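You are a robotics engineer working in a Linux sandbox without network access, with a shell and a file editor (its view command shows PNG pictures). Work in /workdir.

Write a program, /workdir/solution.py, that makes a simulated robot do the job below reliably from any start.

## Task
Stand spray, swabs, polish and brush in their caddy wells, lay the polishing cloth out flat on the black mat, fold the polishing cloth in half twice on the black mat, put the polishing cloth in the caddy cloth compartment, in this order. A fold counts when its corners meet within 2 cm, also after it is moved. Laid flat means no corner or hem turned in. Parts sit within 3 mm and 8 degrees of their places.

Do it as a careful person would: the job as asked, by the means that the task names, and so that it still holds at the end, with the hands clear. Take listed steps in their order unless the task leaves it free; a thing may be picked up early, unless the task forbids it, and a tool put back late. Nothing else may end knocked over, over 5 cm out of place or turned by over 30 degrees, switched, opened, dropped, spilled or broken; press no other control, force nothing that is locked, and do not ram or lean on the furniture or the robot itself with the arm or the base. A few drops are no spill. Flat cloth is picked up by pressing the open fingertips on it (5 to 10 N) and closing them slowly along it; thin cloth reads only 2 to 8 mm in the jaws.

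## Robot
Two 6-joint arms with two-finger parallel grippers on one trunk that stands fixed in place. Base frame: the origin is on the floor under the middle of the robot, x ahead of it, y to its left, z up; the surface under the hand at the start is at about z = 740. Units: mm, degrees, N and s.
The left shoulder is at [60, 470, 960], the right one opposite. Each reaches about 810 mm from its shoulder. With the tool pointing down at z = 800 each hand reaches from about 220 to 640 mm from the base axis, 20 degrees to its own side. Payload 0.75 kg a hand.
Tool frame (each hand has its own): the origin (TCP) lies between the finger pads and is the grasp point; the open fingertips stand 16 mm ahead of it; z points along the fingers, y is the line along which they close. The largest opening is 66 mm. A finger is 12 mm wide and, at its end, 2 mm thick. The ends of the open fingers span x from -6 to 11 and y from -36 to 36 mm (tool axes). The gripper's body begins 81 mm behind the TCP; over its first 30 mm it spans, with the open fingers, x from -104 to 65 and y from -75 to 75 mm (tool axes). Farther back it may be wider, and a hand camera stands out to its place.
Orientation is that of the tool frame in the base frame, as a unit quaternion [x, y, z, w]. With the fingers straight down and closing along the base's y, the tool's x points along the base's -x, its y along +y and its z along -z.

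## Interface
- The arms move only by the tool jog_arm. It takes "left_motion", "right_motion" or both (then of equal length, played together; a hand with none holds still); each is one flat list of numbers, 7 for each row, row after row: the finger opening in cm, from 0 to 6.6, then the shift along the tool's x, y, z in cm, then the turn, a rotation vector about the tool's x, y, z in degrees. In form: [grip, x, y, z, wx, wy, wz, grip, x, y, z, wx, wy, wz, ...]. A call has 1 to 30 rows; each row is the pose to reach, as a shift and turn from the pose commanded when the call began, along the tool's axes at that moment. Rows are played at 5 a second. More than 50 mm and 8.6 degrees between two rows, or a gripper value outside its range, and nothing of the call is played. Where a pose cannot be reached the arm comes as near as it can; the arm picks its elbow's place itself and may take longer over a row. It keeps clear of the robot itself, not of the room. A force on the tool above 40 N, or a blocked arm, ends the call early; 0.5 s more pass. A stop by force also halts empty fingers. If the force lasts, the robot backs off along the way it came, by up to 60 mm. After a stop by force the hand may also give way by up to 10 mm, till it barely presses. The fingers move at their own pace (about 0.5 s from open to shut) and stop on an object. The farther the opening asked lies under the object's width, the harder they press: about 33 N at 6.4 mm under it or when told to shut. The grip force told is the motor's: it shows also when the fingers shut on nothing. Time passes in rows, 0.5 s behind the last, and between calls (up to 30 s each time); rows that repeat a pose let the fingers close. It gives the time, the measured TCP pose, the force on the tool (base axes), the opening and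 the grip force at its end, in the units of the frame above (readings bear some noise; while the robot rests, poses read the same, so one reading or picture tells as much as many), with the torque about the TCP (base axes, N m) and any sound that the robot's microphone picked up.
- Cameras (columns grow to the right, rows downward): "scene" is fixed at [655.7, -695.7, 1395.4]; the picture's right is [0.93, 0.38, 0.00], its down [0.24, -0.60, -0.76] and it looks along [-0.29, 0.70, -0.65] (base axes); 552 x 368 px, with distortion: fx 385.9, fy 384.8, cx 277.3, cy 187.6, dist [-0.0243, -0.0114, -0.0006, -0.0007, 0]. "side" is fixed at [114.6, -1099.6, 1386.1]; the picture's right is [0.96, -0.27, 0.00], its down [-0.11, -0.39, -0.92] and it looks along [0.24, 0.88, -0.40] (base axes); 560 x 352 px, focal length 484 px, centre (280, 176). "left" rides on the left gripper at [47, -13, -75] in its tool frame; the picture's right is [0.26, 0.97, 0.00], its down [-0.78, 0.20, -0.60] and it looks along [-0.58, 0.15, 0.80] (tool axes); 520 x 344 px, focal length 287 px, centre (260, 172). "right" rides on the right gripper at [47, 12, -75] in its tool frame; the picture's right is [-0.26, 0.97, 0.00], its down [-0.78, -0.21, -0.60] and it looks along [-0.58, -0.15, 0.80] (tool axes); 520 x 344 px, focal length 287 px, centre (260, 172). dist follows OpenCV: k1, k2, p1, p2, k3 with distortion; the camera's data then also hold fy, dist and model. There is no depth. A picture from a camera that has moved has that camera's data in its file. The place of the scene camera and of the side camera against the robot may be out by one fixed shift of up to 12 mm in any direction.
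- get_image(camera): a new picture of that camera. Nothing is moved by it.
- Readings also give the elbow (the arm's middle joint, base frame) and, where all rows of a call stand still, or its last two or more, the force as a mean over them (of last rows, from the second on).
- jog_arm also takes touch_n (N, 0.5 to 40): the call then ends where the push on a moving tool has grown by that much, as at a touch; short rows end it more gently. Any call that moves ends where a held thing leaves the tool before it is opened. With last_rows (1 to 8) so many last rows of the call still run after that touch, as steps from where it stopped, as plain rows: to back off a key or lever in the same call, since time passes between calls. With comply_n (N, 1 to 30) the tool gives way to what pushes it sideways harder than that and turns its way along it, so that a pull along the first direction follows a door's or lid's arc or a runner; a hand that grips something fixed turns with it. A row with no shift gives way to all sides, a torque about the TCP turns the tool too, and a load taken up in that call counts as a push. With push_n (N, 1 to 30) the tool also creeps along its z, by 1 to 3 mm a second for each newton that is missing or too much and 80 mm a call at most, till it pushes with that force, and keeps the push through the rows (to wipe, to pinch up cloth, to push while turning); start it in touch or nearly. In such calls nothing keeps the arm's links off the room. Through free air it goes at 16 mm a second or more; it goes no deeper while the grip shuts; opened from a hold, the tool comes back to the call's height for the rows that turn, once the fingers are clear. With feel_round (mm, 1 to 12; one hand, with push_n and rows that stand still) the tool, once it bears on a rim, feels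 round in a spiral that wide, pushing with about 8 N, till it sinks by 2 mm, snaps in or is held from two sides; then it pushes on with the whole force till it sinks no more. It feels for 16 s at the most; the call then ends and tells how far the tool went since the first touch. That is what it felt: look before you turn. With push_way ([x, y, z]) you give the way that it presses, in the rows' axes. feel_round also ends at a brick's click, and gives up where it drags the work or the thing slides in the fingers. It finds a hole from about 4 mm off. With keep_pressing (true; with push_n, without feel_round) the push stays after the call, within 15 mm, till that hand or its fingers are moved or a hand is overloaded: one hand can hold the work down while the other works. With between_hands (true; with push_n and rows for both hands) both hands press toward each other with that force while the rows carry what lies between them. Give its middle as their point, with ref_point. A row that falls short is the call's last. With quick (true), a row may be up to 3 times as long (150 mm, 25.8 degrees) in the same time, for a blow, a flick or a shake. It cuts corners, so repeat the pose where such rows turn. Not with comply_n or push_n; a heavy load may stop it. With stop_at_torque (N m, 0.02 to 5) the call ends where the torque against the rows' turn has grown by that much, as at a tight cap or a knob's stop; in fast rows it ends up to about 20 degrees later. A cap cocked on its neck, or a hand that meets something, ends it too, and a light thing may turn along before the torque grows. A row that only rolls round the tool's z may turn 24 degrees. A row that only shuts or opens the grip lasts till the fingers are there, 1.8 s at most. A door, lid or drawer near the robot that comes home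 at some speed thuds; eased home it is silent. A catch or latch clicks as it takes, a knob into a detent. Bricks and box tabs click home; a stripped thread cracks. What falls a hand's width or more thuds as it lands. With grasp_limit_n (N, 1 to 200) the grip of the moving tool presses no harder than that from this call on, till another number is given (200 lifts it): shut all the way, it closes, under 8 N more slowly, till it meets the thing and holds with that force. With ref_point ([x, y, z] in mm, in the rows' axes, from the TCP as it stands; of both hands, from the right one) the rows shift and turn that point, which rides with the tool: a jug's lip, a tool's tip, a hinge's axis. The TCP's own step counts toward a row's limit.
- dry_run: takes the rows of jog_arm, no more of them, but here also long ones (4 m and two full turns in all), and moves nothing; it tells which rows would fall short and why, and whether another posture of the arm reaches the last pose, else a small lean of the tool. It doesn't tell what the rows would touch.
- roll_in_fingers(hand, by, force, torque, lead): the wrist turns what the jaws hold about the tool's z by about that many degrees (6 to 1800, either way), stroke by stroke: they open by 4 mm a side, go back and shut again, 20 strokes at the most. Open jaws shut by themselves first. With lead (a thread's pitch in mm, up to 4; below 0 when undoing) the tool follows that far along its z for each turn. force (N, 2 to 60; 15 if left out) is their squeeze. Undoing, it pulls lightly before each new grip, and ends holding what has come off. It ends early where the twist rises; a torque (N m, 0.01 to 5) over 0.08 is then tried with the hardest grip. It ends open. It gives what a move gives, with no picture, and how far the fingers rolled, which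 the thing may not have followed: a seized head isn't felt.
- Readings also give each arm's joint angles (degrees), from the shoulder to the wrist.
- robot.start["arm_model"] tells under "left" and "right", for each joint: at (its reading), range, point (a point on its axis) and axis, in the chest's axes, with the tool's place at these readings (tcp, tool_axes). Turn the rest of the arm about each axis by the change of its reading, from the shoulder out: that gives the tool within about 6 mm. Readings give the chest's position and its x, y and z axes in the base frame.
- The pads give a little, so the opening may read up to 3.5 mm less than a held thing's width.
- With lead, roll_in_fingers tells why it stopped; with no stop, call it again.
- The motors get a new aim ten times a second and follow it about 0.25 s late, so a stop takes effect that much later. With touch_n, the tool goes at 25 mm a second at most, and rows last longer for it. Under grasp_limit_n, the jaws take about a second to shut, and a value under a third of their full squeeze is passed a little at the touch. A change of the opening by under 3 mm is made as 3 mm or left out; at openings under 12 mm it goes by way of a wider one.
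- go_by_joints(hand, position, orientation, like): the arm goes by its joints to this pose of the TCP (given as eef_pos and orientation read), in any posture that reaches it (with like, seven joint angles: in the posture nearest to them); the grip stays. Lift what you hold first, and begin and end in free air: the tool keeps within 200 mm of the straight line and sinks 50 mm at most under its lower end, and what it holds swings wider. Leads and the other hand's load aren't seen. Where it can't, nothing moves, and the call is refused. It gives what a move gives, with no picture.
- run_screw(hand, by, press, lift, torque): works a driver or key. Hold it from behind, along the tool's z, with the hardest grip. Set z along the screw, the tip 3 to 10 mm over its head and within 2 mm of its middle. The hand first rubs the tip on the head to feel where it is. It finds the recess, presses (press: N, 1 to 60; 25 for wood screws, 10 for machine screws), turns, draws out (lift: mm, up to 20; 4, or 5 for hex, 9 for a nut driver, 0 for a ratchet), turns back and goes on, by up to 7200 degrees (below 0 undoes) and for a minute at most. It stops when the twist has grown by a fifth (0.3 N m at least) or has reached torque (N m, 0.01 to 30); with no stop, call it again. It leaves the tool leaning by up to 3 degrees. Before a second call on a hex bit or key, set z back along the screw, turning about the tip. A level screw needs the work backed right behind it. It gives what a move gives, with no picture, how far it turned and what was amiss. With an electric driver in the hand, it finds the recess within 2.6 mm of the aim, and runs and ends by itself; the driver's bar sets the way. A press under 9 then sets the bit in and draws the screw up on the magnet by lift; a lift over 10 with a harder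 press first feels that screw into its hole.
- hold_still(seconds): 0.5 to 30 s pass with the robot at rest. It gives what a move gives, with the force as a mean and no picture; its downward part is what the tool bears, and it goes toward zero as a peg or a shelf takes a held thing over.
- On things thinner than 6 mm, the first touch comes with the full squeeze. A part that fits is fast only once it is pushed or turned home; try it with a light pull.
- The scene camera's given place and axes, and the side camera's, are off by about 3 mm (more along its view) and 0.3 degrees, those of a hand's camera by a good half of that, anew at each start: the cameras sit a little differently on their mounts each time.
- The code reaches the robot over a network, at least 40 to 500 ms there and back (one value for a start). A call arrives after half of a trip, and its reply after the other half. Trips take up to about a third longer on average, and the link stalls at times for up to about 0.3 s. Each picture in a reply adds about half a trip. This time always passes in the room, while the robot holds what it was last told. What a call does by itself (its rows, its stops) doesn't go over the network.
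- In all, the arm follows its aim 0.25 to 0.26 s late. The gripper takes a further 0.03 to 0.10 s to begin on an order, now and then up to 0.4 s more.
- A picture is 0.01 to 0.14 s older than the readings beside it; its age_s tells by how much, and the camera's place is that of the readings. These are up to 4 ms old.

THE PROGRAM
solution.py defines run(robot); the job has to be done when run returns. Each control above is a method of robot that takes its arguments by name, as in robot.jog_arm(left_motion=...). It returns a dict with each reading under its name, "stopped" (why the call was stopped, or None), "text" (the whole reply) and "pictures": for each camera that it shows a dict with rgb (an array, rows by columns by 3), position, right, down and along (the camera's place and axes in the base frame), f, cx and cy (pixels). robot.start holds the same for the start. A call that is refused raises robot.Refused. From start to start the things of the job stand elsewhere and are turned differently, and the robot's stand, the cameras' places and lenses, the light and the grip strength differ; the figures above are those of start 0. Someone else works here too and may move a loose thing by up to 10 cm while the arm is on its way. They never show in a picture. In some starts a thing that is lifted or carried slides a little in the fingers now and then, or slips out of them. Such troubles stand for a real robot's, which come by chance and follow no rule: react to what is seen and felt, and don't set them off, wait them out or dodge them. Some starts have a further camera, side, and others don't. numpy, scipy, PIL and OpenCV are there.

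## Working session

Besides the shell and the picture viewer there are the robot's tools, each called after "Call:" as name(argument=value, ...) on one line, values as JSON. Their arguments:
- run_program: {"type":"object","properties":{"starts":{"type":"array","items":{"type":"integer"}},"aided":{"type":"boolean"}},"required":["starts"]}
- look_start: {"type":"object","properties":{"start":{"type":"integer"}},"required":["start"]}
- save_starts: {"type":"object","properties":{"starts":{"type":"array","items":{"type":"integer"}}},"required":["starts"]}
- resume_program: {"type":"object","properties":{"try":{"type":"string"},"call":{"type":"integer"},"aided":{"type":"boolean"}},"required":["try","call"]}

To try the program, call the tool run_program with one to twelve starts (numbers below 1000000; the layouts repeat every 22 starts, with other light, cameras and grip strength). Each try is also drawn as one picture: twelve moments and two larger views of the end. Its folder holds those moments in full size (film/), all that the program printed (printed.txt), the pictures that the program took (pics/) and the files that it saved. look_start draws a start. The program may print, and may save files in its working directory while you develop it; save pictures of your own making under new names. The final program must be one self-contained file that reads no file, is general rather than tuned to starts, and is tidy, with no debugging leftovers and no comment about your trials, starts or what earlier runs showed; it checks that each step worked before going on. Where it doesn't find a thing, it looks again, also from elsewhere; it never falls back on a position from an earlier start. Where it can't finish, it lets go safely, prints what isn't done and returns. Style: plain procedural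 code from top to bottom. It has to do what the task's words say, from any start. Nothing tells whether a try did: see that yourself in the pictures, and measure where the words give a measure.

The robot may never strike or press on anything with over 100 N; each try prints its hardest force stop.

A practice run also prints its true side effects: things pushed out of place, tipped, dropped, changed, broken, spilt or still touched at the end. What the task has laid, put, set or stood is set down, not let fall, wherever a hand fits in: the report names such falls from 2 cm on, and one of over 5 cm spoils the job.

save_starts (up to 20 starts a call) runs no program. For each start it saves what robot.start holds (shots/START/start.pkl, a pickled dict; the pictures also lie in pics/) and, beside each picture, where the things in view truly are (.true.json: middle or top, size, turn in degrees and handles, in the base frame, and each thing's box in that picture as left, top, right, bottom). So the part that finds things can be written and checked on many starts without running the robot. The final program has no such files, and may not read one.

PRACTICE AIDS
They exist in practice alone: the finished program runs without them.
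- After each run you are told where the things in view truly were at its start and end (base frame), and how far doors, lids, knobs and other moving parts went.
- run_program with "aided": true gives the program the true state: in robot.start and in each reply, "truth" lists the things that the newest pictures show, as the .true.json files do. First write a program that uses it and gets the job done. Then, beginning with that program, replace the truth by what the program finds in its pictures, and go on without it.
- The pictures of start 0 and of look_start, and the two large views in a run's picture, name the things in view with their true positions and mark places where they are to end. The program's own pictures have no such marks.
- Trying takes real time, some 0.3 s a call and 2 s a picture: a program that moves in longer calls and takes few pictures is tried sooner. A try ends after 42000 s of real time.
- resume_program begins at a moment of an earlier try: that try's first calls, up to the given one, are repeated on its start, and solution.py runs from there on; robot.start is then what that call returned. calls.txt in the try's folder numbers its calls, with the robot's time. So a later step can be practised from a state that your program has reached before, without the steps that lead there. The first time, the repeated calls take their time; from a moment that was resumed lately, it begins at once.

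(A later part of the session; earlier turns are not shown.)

View /workdir/view/a.png

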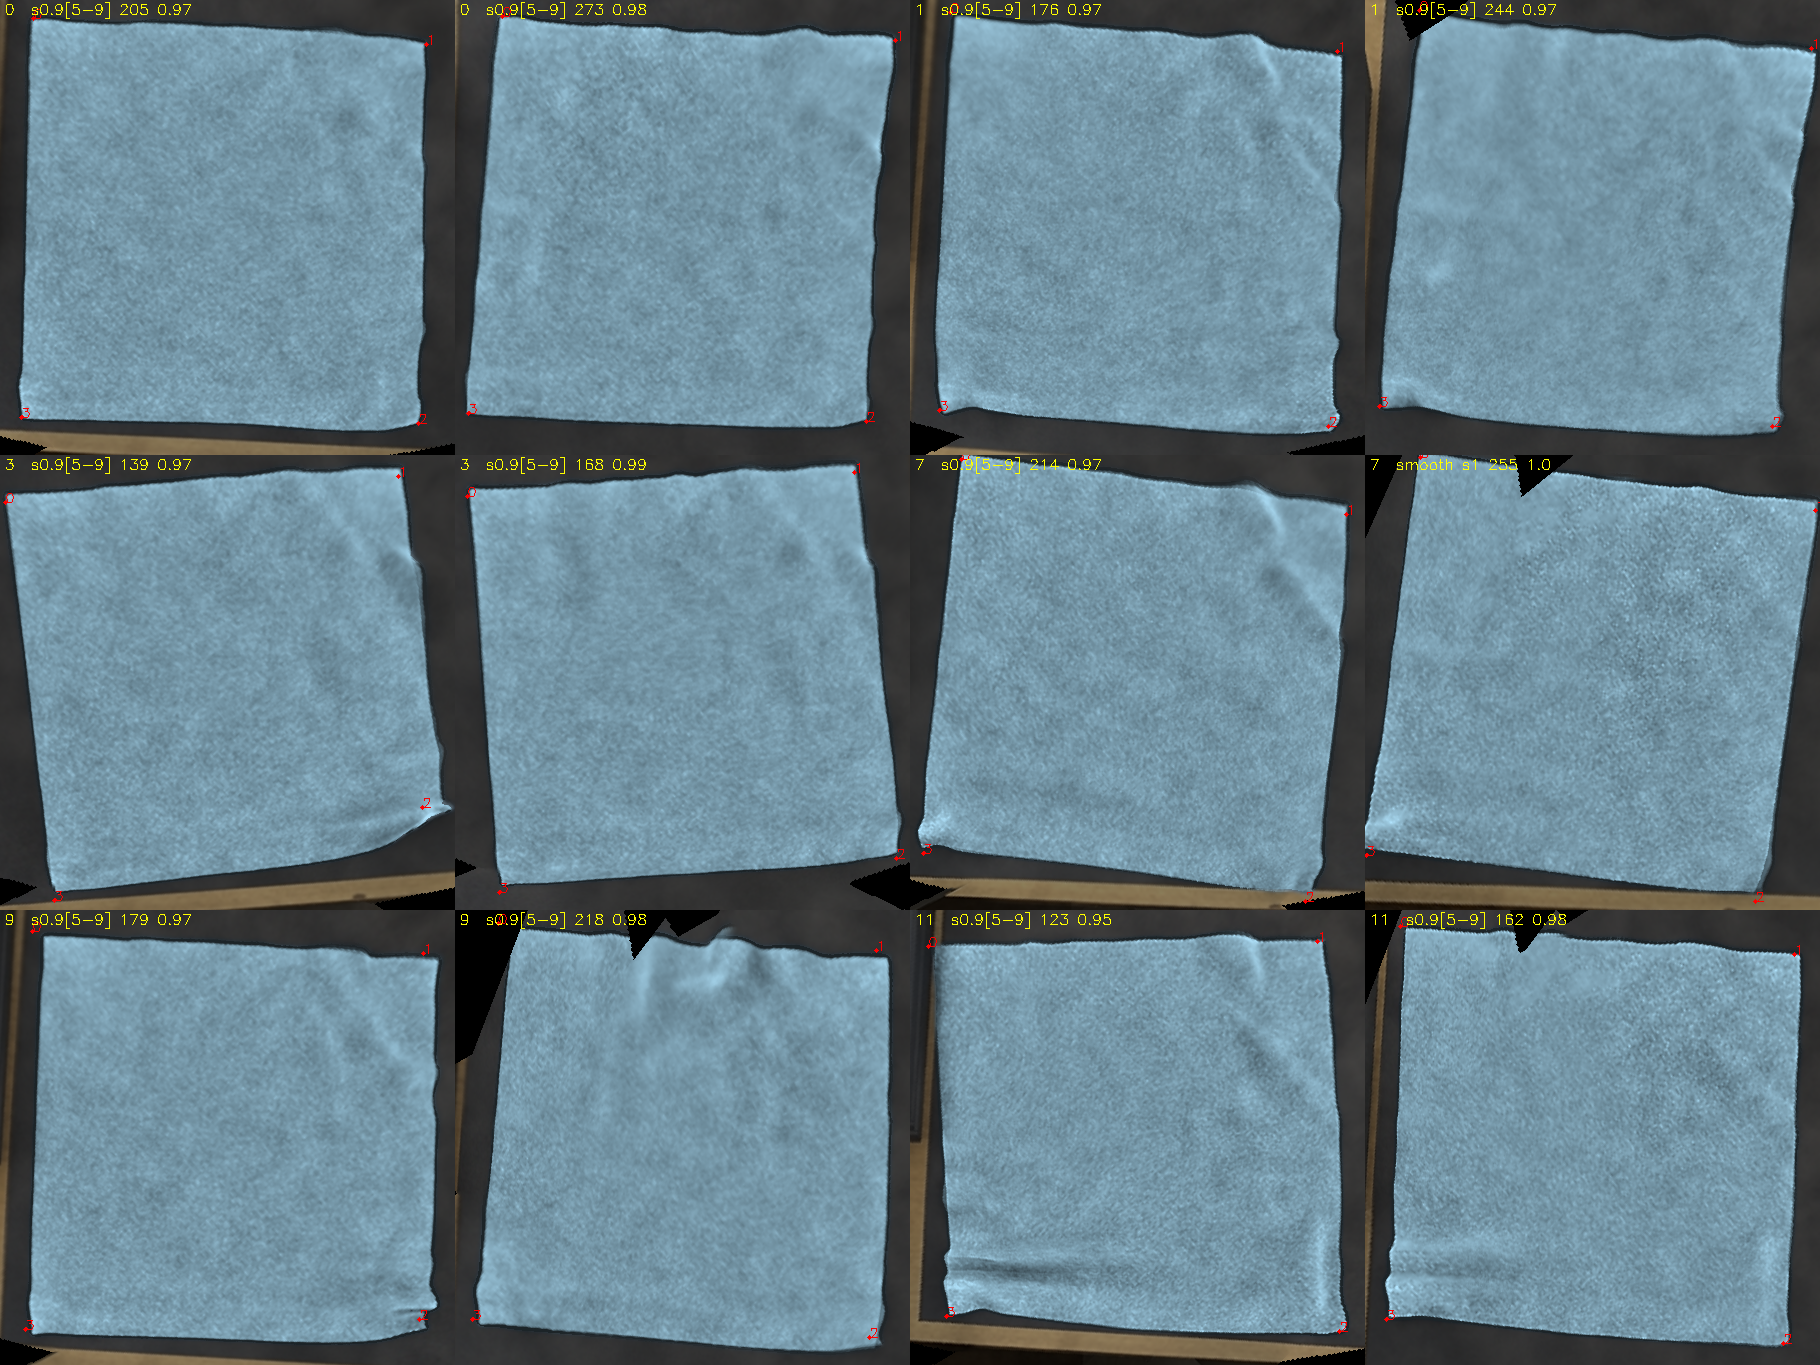

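```bash
cd /workdir && for s in 1 3 7 11 14; do echo == $s; grep -B16 "SEE fold1" runs/027_start$s/dbg.txt | grep -E "\] (hang|lay|pressed|shifts|   REPLY)" | cut -c1-250; done; grep -A12 "SEE fold1" runs/027_start11/dbg.txt | grep -E "REPLY|pressed" | cut -c1-330; python dev/ortho.py view/a.png 5 'runs/027_start1,runs/027_start3,runs/027_start7,runs/027_start11,runs/027_start14' 'SEE fold1' -1,-2,-3,-4 178 1.05
```

```text
== 1
[287 t401] shifts {'right': array([-2.7, -0.1]), 'left': array([0., 0.])}
[327 t457] shifts {'left': array([-1. , -0.1]), 'right': array([-0. , -1.2])}
[338 t470] pressed {'left': (array([ 1.2, -2.3, -2.8]), ''), 'right': (array([ 2.7,  1. , -5.3]), '')}
[346 t490] hang [1.6, 2.4] D5,6,295,294,299,291 top173 (3,150,34)(0,-146,24)(-5,-149,24)(2,145,32)
[350 t495] lay [1.6, 2.4] D7,3,297,296,297,295 top29 (0,149,5)(4,-148,7)(2,-148,5)(-7,148,3)
== 3
[142 t191] shifts {'left': array([0., 0.]), 'right': array([0., 0.])}
[152 t205] pressed {'left': (array([ 3. , -2.5, -5.1]), 0.0), 'right': (array([ 2.9,  3.3, -4.3]), 0.0)}
[171 t234] shifts {'left': array([-0.5,  0. ]), 'right': array([0.2, 0.8])}
[183 t248] pressed {'left': (array([-0.3, -0.4, -5. ]), ''), 'right': (array([ 3.6,  2.1, -4.4]), '')}
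[191 t266] hang [1.5, 2.0] D19,6,291,294,291,295 top175 (3,145,28)(4,-147,27)(-1,-146,30)(-6,148,45)
[195 t272] lay [1.5, 2.0] D33,11,295,296,294,297 top29 (16,147,2)(6,-148,2)(-6,-147,1)(-17,149,1)
== 7
[217 t271] shifts {'left': array([ 0.2, -0.6]), 'right': array([-1.9,  0.2])}
[227 t284] pressed {'left': (array([ 2.3, -4. , -4.1]), 0.0), 'right': (array([ 3.8,  2.5, -8.3]), 0.0)}
[258 t324] shifts {'left': array([0. , 0.2]), 'right': array([-0. , -1.3])}
[270 t335] pressed {'left': (array([ 2.1, -4.1, -4.8]), ''), 'right': (array([ 2. ,  1.4, -7.5]), '')}
[278 t350] hang [1.7, 1.0] D7,20,289,292,292,289 top174 (2,145,34)(10,-144,36)(-10,-147,31)(-2,145,28)
[282 t355] lay [1.7, 1.0] D7,14,295,294,298,291 top29 (1,149,5)(7,-146,7)(-5,-149,1)(-3,145,1)
== 11
[126 t178] shifts {'left': array([0., 0.]), 'right': array([-1. ,  0.6])}
[136 t190] pressed {'left': (array([ 0.4, -4.1, -0.6]), 0.0), 'right': (array([ 3.3,  1.4, -0.2]), 0.0)}
[165 t229] shifts {'left': array([0.2, 0.2]), 'right': array([0.8, 1.2])}
[176 t240] pressed {'left': (array([ 0.4,  0.6, -4.2]), ''), 'right': (array([ 0.8,  0.1, -1.1]), '')}
[184 t255] hang [1.5, 1.8] D10,18,290,292,300,283 top178 (-2,149,42)(8,-141,24)(-7,-150,23)(0,142,35)
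[188 t260] lay [1.5, 1.8] D9,11,293,296,302,286 top29 (1,151,1)(5,-143,5)(-1,-152,1)(-5,144,1)
[189 t260]    REPLY None ["right hand out of reach, approached as far as the arm can: row 1 (row 1: the arm would meet the robot's body; short by 4.0 mm and 0.0 degrees)"]
[190 t261]    REPLY None ["right hand out of reach, approached as far as the arm can: row 1 (row 1: the arm would meet the robot's body; short by 5.0 mm and 0.0 degrees)"]
== 14
[403 t590] shifts {'left': array([0., 0.]), 'right': array([-2.8,  1.4])}
[412 t602] pressed {'left': (array([ 0. , -1.3, -4.1]), 0.0), 'right': (array([ 0.5,  1.1, -3.9]), 0.0)}
[441 t642] shifts {'left': array([-0.5, -0.6]), 'right': array([0.5, 0.4])}
[453 t655] pressed {'left': (array([ 2.1, -2. , -4.3]), ''), 'right': (array([ 2.9,  2.7, -4.1]), '')}
[461 t670] hang [1.9, 1.8] D7,18,289,290,295,285 top175 (-4,147,38)(15,-142,28)(-2,-148,28)(-9,143,33)
[465 t676] lay [1.8, 1.8] D13,9,297,292,298,291 top31 (3,150,1)(6,-147,9)(-1,-148,4)(-8,144,4)
[218 t296] pressed {'right': (array([-1.5, -1.2,  0.4]), '')}
[227 t304] pressed {'left': (array([ 3.1, -4.1, -4.2]), '')}
[230 t313]    REPLY None ['left hand out of reach, approached as far as the arm can: row 4 (row 4: the arm would meet the other arm; short by 3.0 mm and 0.0 degrees)']
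[231 t315]    REPLY None ["right hand out of reach, approached as far as the arm can: row 4 (row 4: the arm would meet the robot's body; short by 0.0 mm and 0.0 degrees)"]
```

View /workdir/view/a.png

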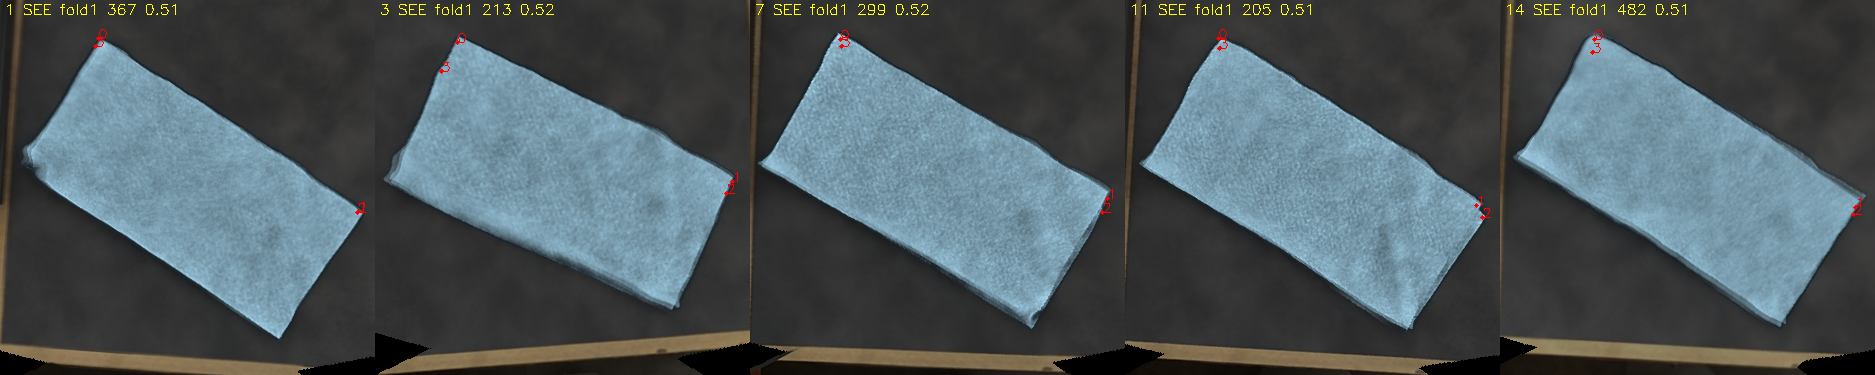

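```bash
cd /workdir
cat dev/replay.py dev/t_init.py dev/t_mock.py dev/mock.py; grep -n "reachable\|hand_gap" src/b_bottles.py
```

```text
"""exec-able helpers: load a run's log and replay a program against it"""
import pickle,glob,cv2,numpy as np,sys
class EndOfLog(BaseException): pass
def load(d):
    start,log,state=pickle.load(open(d+'/log.pkl','rb'))
    files=[f for f in sorted(glob.glob(d+'/pics/*.png'),key=lambda f:int(f.split('/')[-1].split('_')[0])) if not f.split('/')[-1].startswith('000')]
    n=sum(len(r['pictures']) for _,_,r in log); files=files[len(files)-n:]; k=0
    for name,kw,r in log:
        for c,p in r['pictures'].items():
            assert files[k].endswith(c+'.png'),(files[k],c); p['file']=files[k]; k+=1
    return start,log,state
def rgb(p):
    if 'rgb' not in p: p=dict(p,rgb=cv2.imread(p['file'])[...,::-1].copy())
    return p
class Replay:
    class Refused(Exception): pass
    def __init__(s,d,stop=None): s.start,s.log,s.state=load(d); s.i=0; s.stop=stop or len(s.log)
    def __getattr__(s,name):
        def call(**kw):
            if s.i>=s.stop: raise EndOfLog
            n,k,r=s.log[s.i]
            if n!=name or k.get('camera')!=kw.get('camera'): print('diverged at',s.i,n,name); raise EndOfLog
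            s.i+=1; return dict(r,pictures={c:rgb(p) for c,p in r['pictures'].items()})
        return call
def views_of(d,G,names=None,final=True):
    """yields (call number, view, reading, truth) using the run's final calibration"""
    start,log,state=load(d); S=G['S']; G['begin'](G['SimpleNamespace'](start=start))
    S.caddy_known=True
    for k in ('x','covariance','calibrated','balance'):
        if k in state: setattr(S,k,state[k])
    for i,(n,kw,r) in enumerate(log):
        if 'left_eef_pos' in r: S.reading=r
        for c,p in r['pictures'].items():
            if names is None or c in names: yield i+1,G['make_view'](c,rgb(p)),S.reading,{t['name']:t for t in r.get('truth',[])}
import pickle,json,cv2,numpy as np
G={'dbg':lambda *a:0}; exec(open('src/a_core.py').read()+open('src/c_see.py').read(),G)
tiles=[]
for st in list(range(22))+[22,23]:
    start=pickle.load(open(f'shots/{st}/start.pkl','rb')); G['begin'](G['SimpleNamespace'](start=start)); T={}
    for c in ('scene','left','right'):
        t=json.load(open(f'shots/{st}/pics/000_{c}.true.json'))
        for a in (t if isinstance(t,list) else t['things']): T[a['name']]=a
    v=G['make_view']('scene',start['pictures']['scene']); c=np.array(T['black mat']['top'][:2]); half=260; s=0.5
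    grid=G['table_grid'](c,(half,half),1/s)[::-1,::-1]; px=G['project'](v,G['at'](grid,748))
    im=np.ascontiguousarray(np.stack([G['sample'](v.rgb[...,k],px) for k in (2,1,0)],-1).astype(np.uint8))
    t=T.get('polishing cloth')
    if t:
        for i,p in enumerate(t['own_corners']):
            q=(int((c[1]+half-p[1])*s),int((c[0]+half-p[0])*s)); cv2.circle(im,q,2,(0,0,255),-1); cv2.putText(im,f"{i}"+(f"+{p[2]-740:.0f}" if p[2]>744 else ''),q,0,0.4,(0,0,255),1)
    cv2.putText(im,f"{st} {c.astype(int)}",(4,14),0,0.45,(0,255,255),1); tiles.append(im)
cv2.imwrite('view/a.png',np.vstack([np.hstack(tiles[i:i+6]) for i in range(0,24,6)]))
"""offline check of the cloth stage: perfect arms, drawn pictures, scripted cloth"""
exec(open('dev/mock.py').read())
import cv2,time,traceback
OUT={}
for s,n,lo,edge,*_ in pickle.load(open('view/corners.pkl','rb')): OUT.setdefault(int(s),[]).append(edge)
CAM={'left':([47,-13,-75],[0.26,0.97,0],[-0.78,0.2,-0.6],[-0.58,0.15,0.8]),'right':([47,12,-75],[-0.26,0.97,0],[-0.78,-0.21,-0.6],[-0.58,-0.15,0.8])}
for st in [int(a) for a in sys.argv[1:]] or [0,2,3,9,11,17,20]:
    os.getcwd=lambda:f'start{st}'
    G={}; exec(compile(open('/workdir/solution.py').read(),'sol','exec'),G); m,T=setup(G,st); S=G['S']; print('==',st); t0=time.time()
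    W={'poly':OUT.get(st,OUT[0])[0]}
    def fm(): t=T['black mat']; S.x[30:33]=[*t['top'][:2],np.radians(t['yaw']+90)]; S.x[33:36]=[*G['from_frame'](S.x[30:33],(0,345)),S.x[32]]
    def get_image(camera):
        pic=dict(m.start['pictures'][camera])
        if camera in CAM:
            p,a=m.P[camera]; pic.update(position=p+a@CAM[camera][0],**{k:a@v for k,v in zip(('right','down','along'),CAM[camera][1:])})
        v=G['make_view'](camera,pic); im=np.full(pic['rgb'].shape,70,np.uint8); poly=W['poly']
        poly=np.concatenate([np.linspace(a,b,8) for a,b in zip(poly,np.roll(poly,-1,0))])
        cv2.fillPoly(im,[np.int32(G['project'](v,G['at'](poly,742)).clip(-5000,5000)*16)],(110,180,240),shift=4); pic['rgb']=im
        return {'pictures':{camera:pic}}
    m.get_image=get_image
    def rect(xy,yaw,d,w): return G['from_frame'](np.r_[xy,yaw],[(0,-w/2),(d,-w/2),(d,w/2),(0,w/2)])
    def hook(name,after):
        f=G[name]
        def g(*a,**k):
            r=f(*a,**k); after(r,*a); return r
        G[name]=g
    def laid(r,grips,ends,way,path,*a):
        mid=np.mean([e[0] for e in ends.values()],0); L=path[0][0]
        print('   laid',L,{h:(np.round(g[0]),np.round(np.degrees(g[1:]))) for h,g in grips.items()})
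        W['poly']=rect(mid-6*G['direction'](way),way,*((272,296) if L>300 else (149,149) if len(ends)==1 or np.linalg.norm(ends['left'][0]-ends['right'][0])<200 else (149,297)))
    hook('drag_lay',laid)
    hook('stow',lambda r,*a:(print('   stow',r,[o for o in G['_OUT'] if 'route' in o][-1][8:]),W.update(poly=rect(G['from_frame'](S.x[33:36],(-75,-40)),S.x[35],150,150))))
    hook('pull',lambda r,*a:r and (print('   pull'),W.update(poly=OUT.get(st,OUT[0])[1])))
    hook('draw_flat',lambda r,*a:r and (print('   draw',G['_OUT'][-4][-150:] if 0 else [o for o in G['_OUT'] if 'draw_flat' in o][-1].replace('array','')[10:]),W.update(poly=rect(G['on_mat'](25,15),S.x[32],297,297))))
    G.update(calibrate=lambda v:v,find_mat=fm,tcloth=lambda:0,mism=lambda *a:'',find_caddy=lambda:0,stand_bottle=lambda n:0,checkpoint=lambda *a,**k:0)
    m.r['text']=''
    try: G['_run'](m)
    except Exception as e: print('  EXC',repr(e),[f.lineno for f in traceback.extract_tb(e.__traceback__)])
    print('   t',int(m.r['time_s']),'calls',m.n,'cpu',int(time.time()-t0)); open('view/mock.txt','w').write('\n'.join(G['_OUT']))
if os.environ.get('SHOW'):
    W['poly']=rect(G['on_mat'](25,15),S.x[32],297,297); cl=G['see_cloth'](); print(cl.share,len(cl.unseen),len(cl.views))
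    cv2.imwrite('view/a.png',np.hstack([(v.rgb*(0.5+0.5*v.free[...,None]))[::2,::2,::-1] for v in cl.views[:4]]))
"""offline kinematic check of solution.py: perfect arms, scripted vision"""
import pickle,json,sys,os,numpy as np
def setup(G,st):
    start=pickle.load(open(f'/workdir/shots/{st%22}/start.pkl','rb')); R=G['Rotation']
    T={}
    for c in ('scene','left','right'):
        t=json.load(open(f'/workdir/shots/{st%22}/pics/000_{c}.true.json'))
        for a in (t if isinstance(t,list) else t['things']): T[a['name']]=a
    class M:
        Refused=Exception
        def __init__(s):
            s.start=start; s.r=dict(start,stopped=None,pictures={}); s.P={h:(np.array(start[h+'_eef_pos']),R.from_quat(start[h+'_orientation']).as_matrix()) for h in G['HANDS']}; s.n=0; s.q={}; s.seen=set()
        def jog_arm(s,**kw):
            s.n+=1; rows={h:np.reshape(kw[h+'_motion'],(-1,7)) for h in s.P if h+'_motion' in kw}; P0=dict(s.P); warn=set()
            for i in range(len(next(iter(rows.values())))):
                for h in rows:
                    r=rows[h][i]; p,a=P0[h]; p,a=p+a@r[1:4]*10,a@G['rot'](np.radians(r[4:]))
                    if np.linalg.norm(p-s.P[h][0])>50 or np.linalg.norm(G['rotvec'](a@s.P[h][1].T))>0.15: warn.add('step '+h)
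                    s.P[h]=(p,a); q=np.degrees(G['inverse'](h,p,a)); d=np.linalg.norm(p-200*a[:,2]-G['SHOULDER'][h])
                    if (p-200*a[:,2])[0]<218 and abs((p-200*a[:,2])[1])<300 and (p-200*a[:,2])[2]<1045: warn.add('trunk '+h)
                    if d>600 or q[1]>69 or not 4<q[4]<125 or abs(q[5])>172 or (h in s.q and np.abs(q-s.q[h]).max()>40): warn.add(f'{h} d{d//20*20} q{(q//20*20).astype(int)}')
                    s.q[h]=q; qq=q*[-1,1,1,-1,1,-1] if h=='left' else q
                    s.r.update({h+'_eef_pos':list(p),h+'_orientation':list(R.from_matrix(a).as_quat()),h+'_joint angles':[qq[0],qq[1],0,*qq[2:]],h+'_grip_width':max(r[0]*10,2.0)})
                if G['hand_gap'](*s.P.values())<10: warn.add('hands close %d'%(G['hand_gap'](*s.P.values())//5*5))
            s.r['time_s']+=0.2*(i+1)+0.5
            if warn and not warn<=s.seen: s.seen|=warn; print('  call',s.n,sorted(warn)[:3],[f.lineno for f in __import__('traceback').extract_stack()[:-1] if f.filename=='sol'])
            return dict(s.r)
        def hold_still(s,**kw): return dict(s.r)
    return M(),T
175:    """The most upright reachable tool axes that keep the open fingers away from the other bottles."""
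181:            if all(reachable("left", point + rise * UP, axes) for rise in (0, 50, 110)):
```

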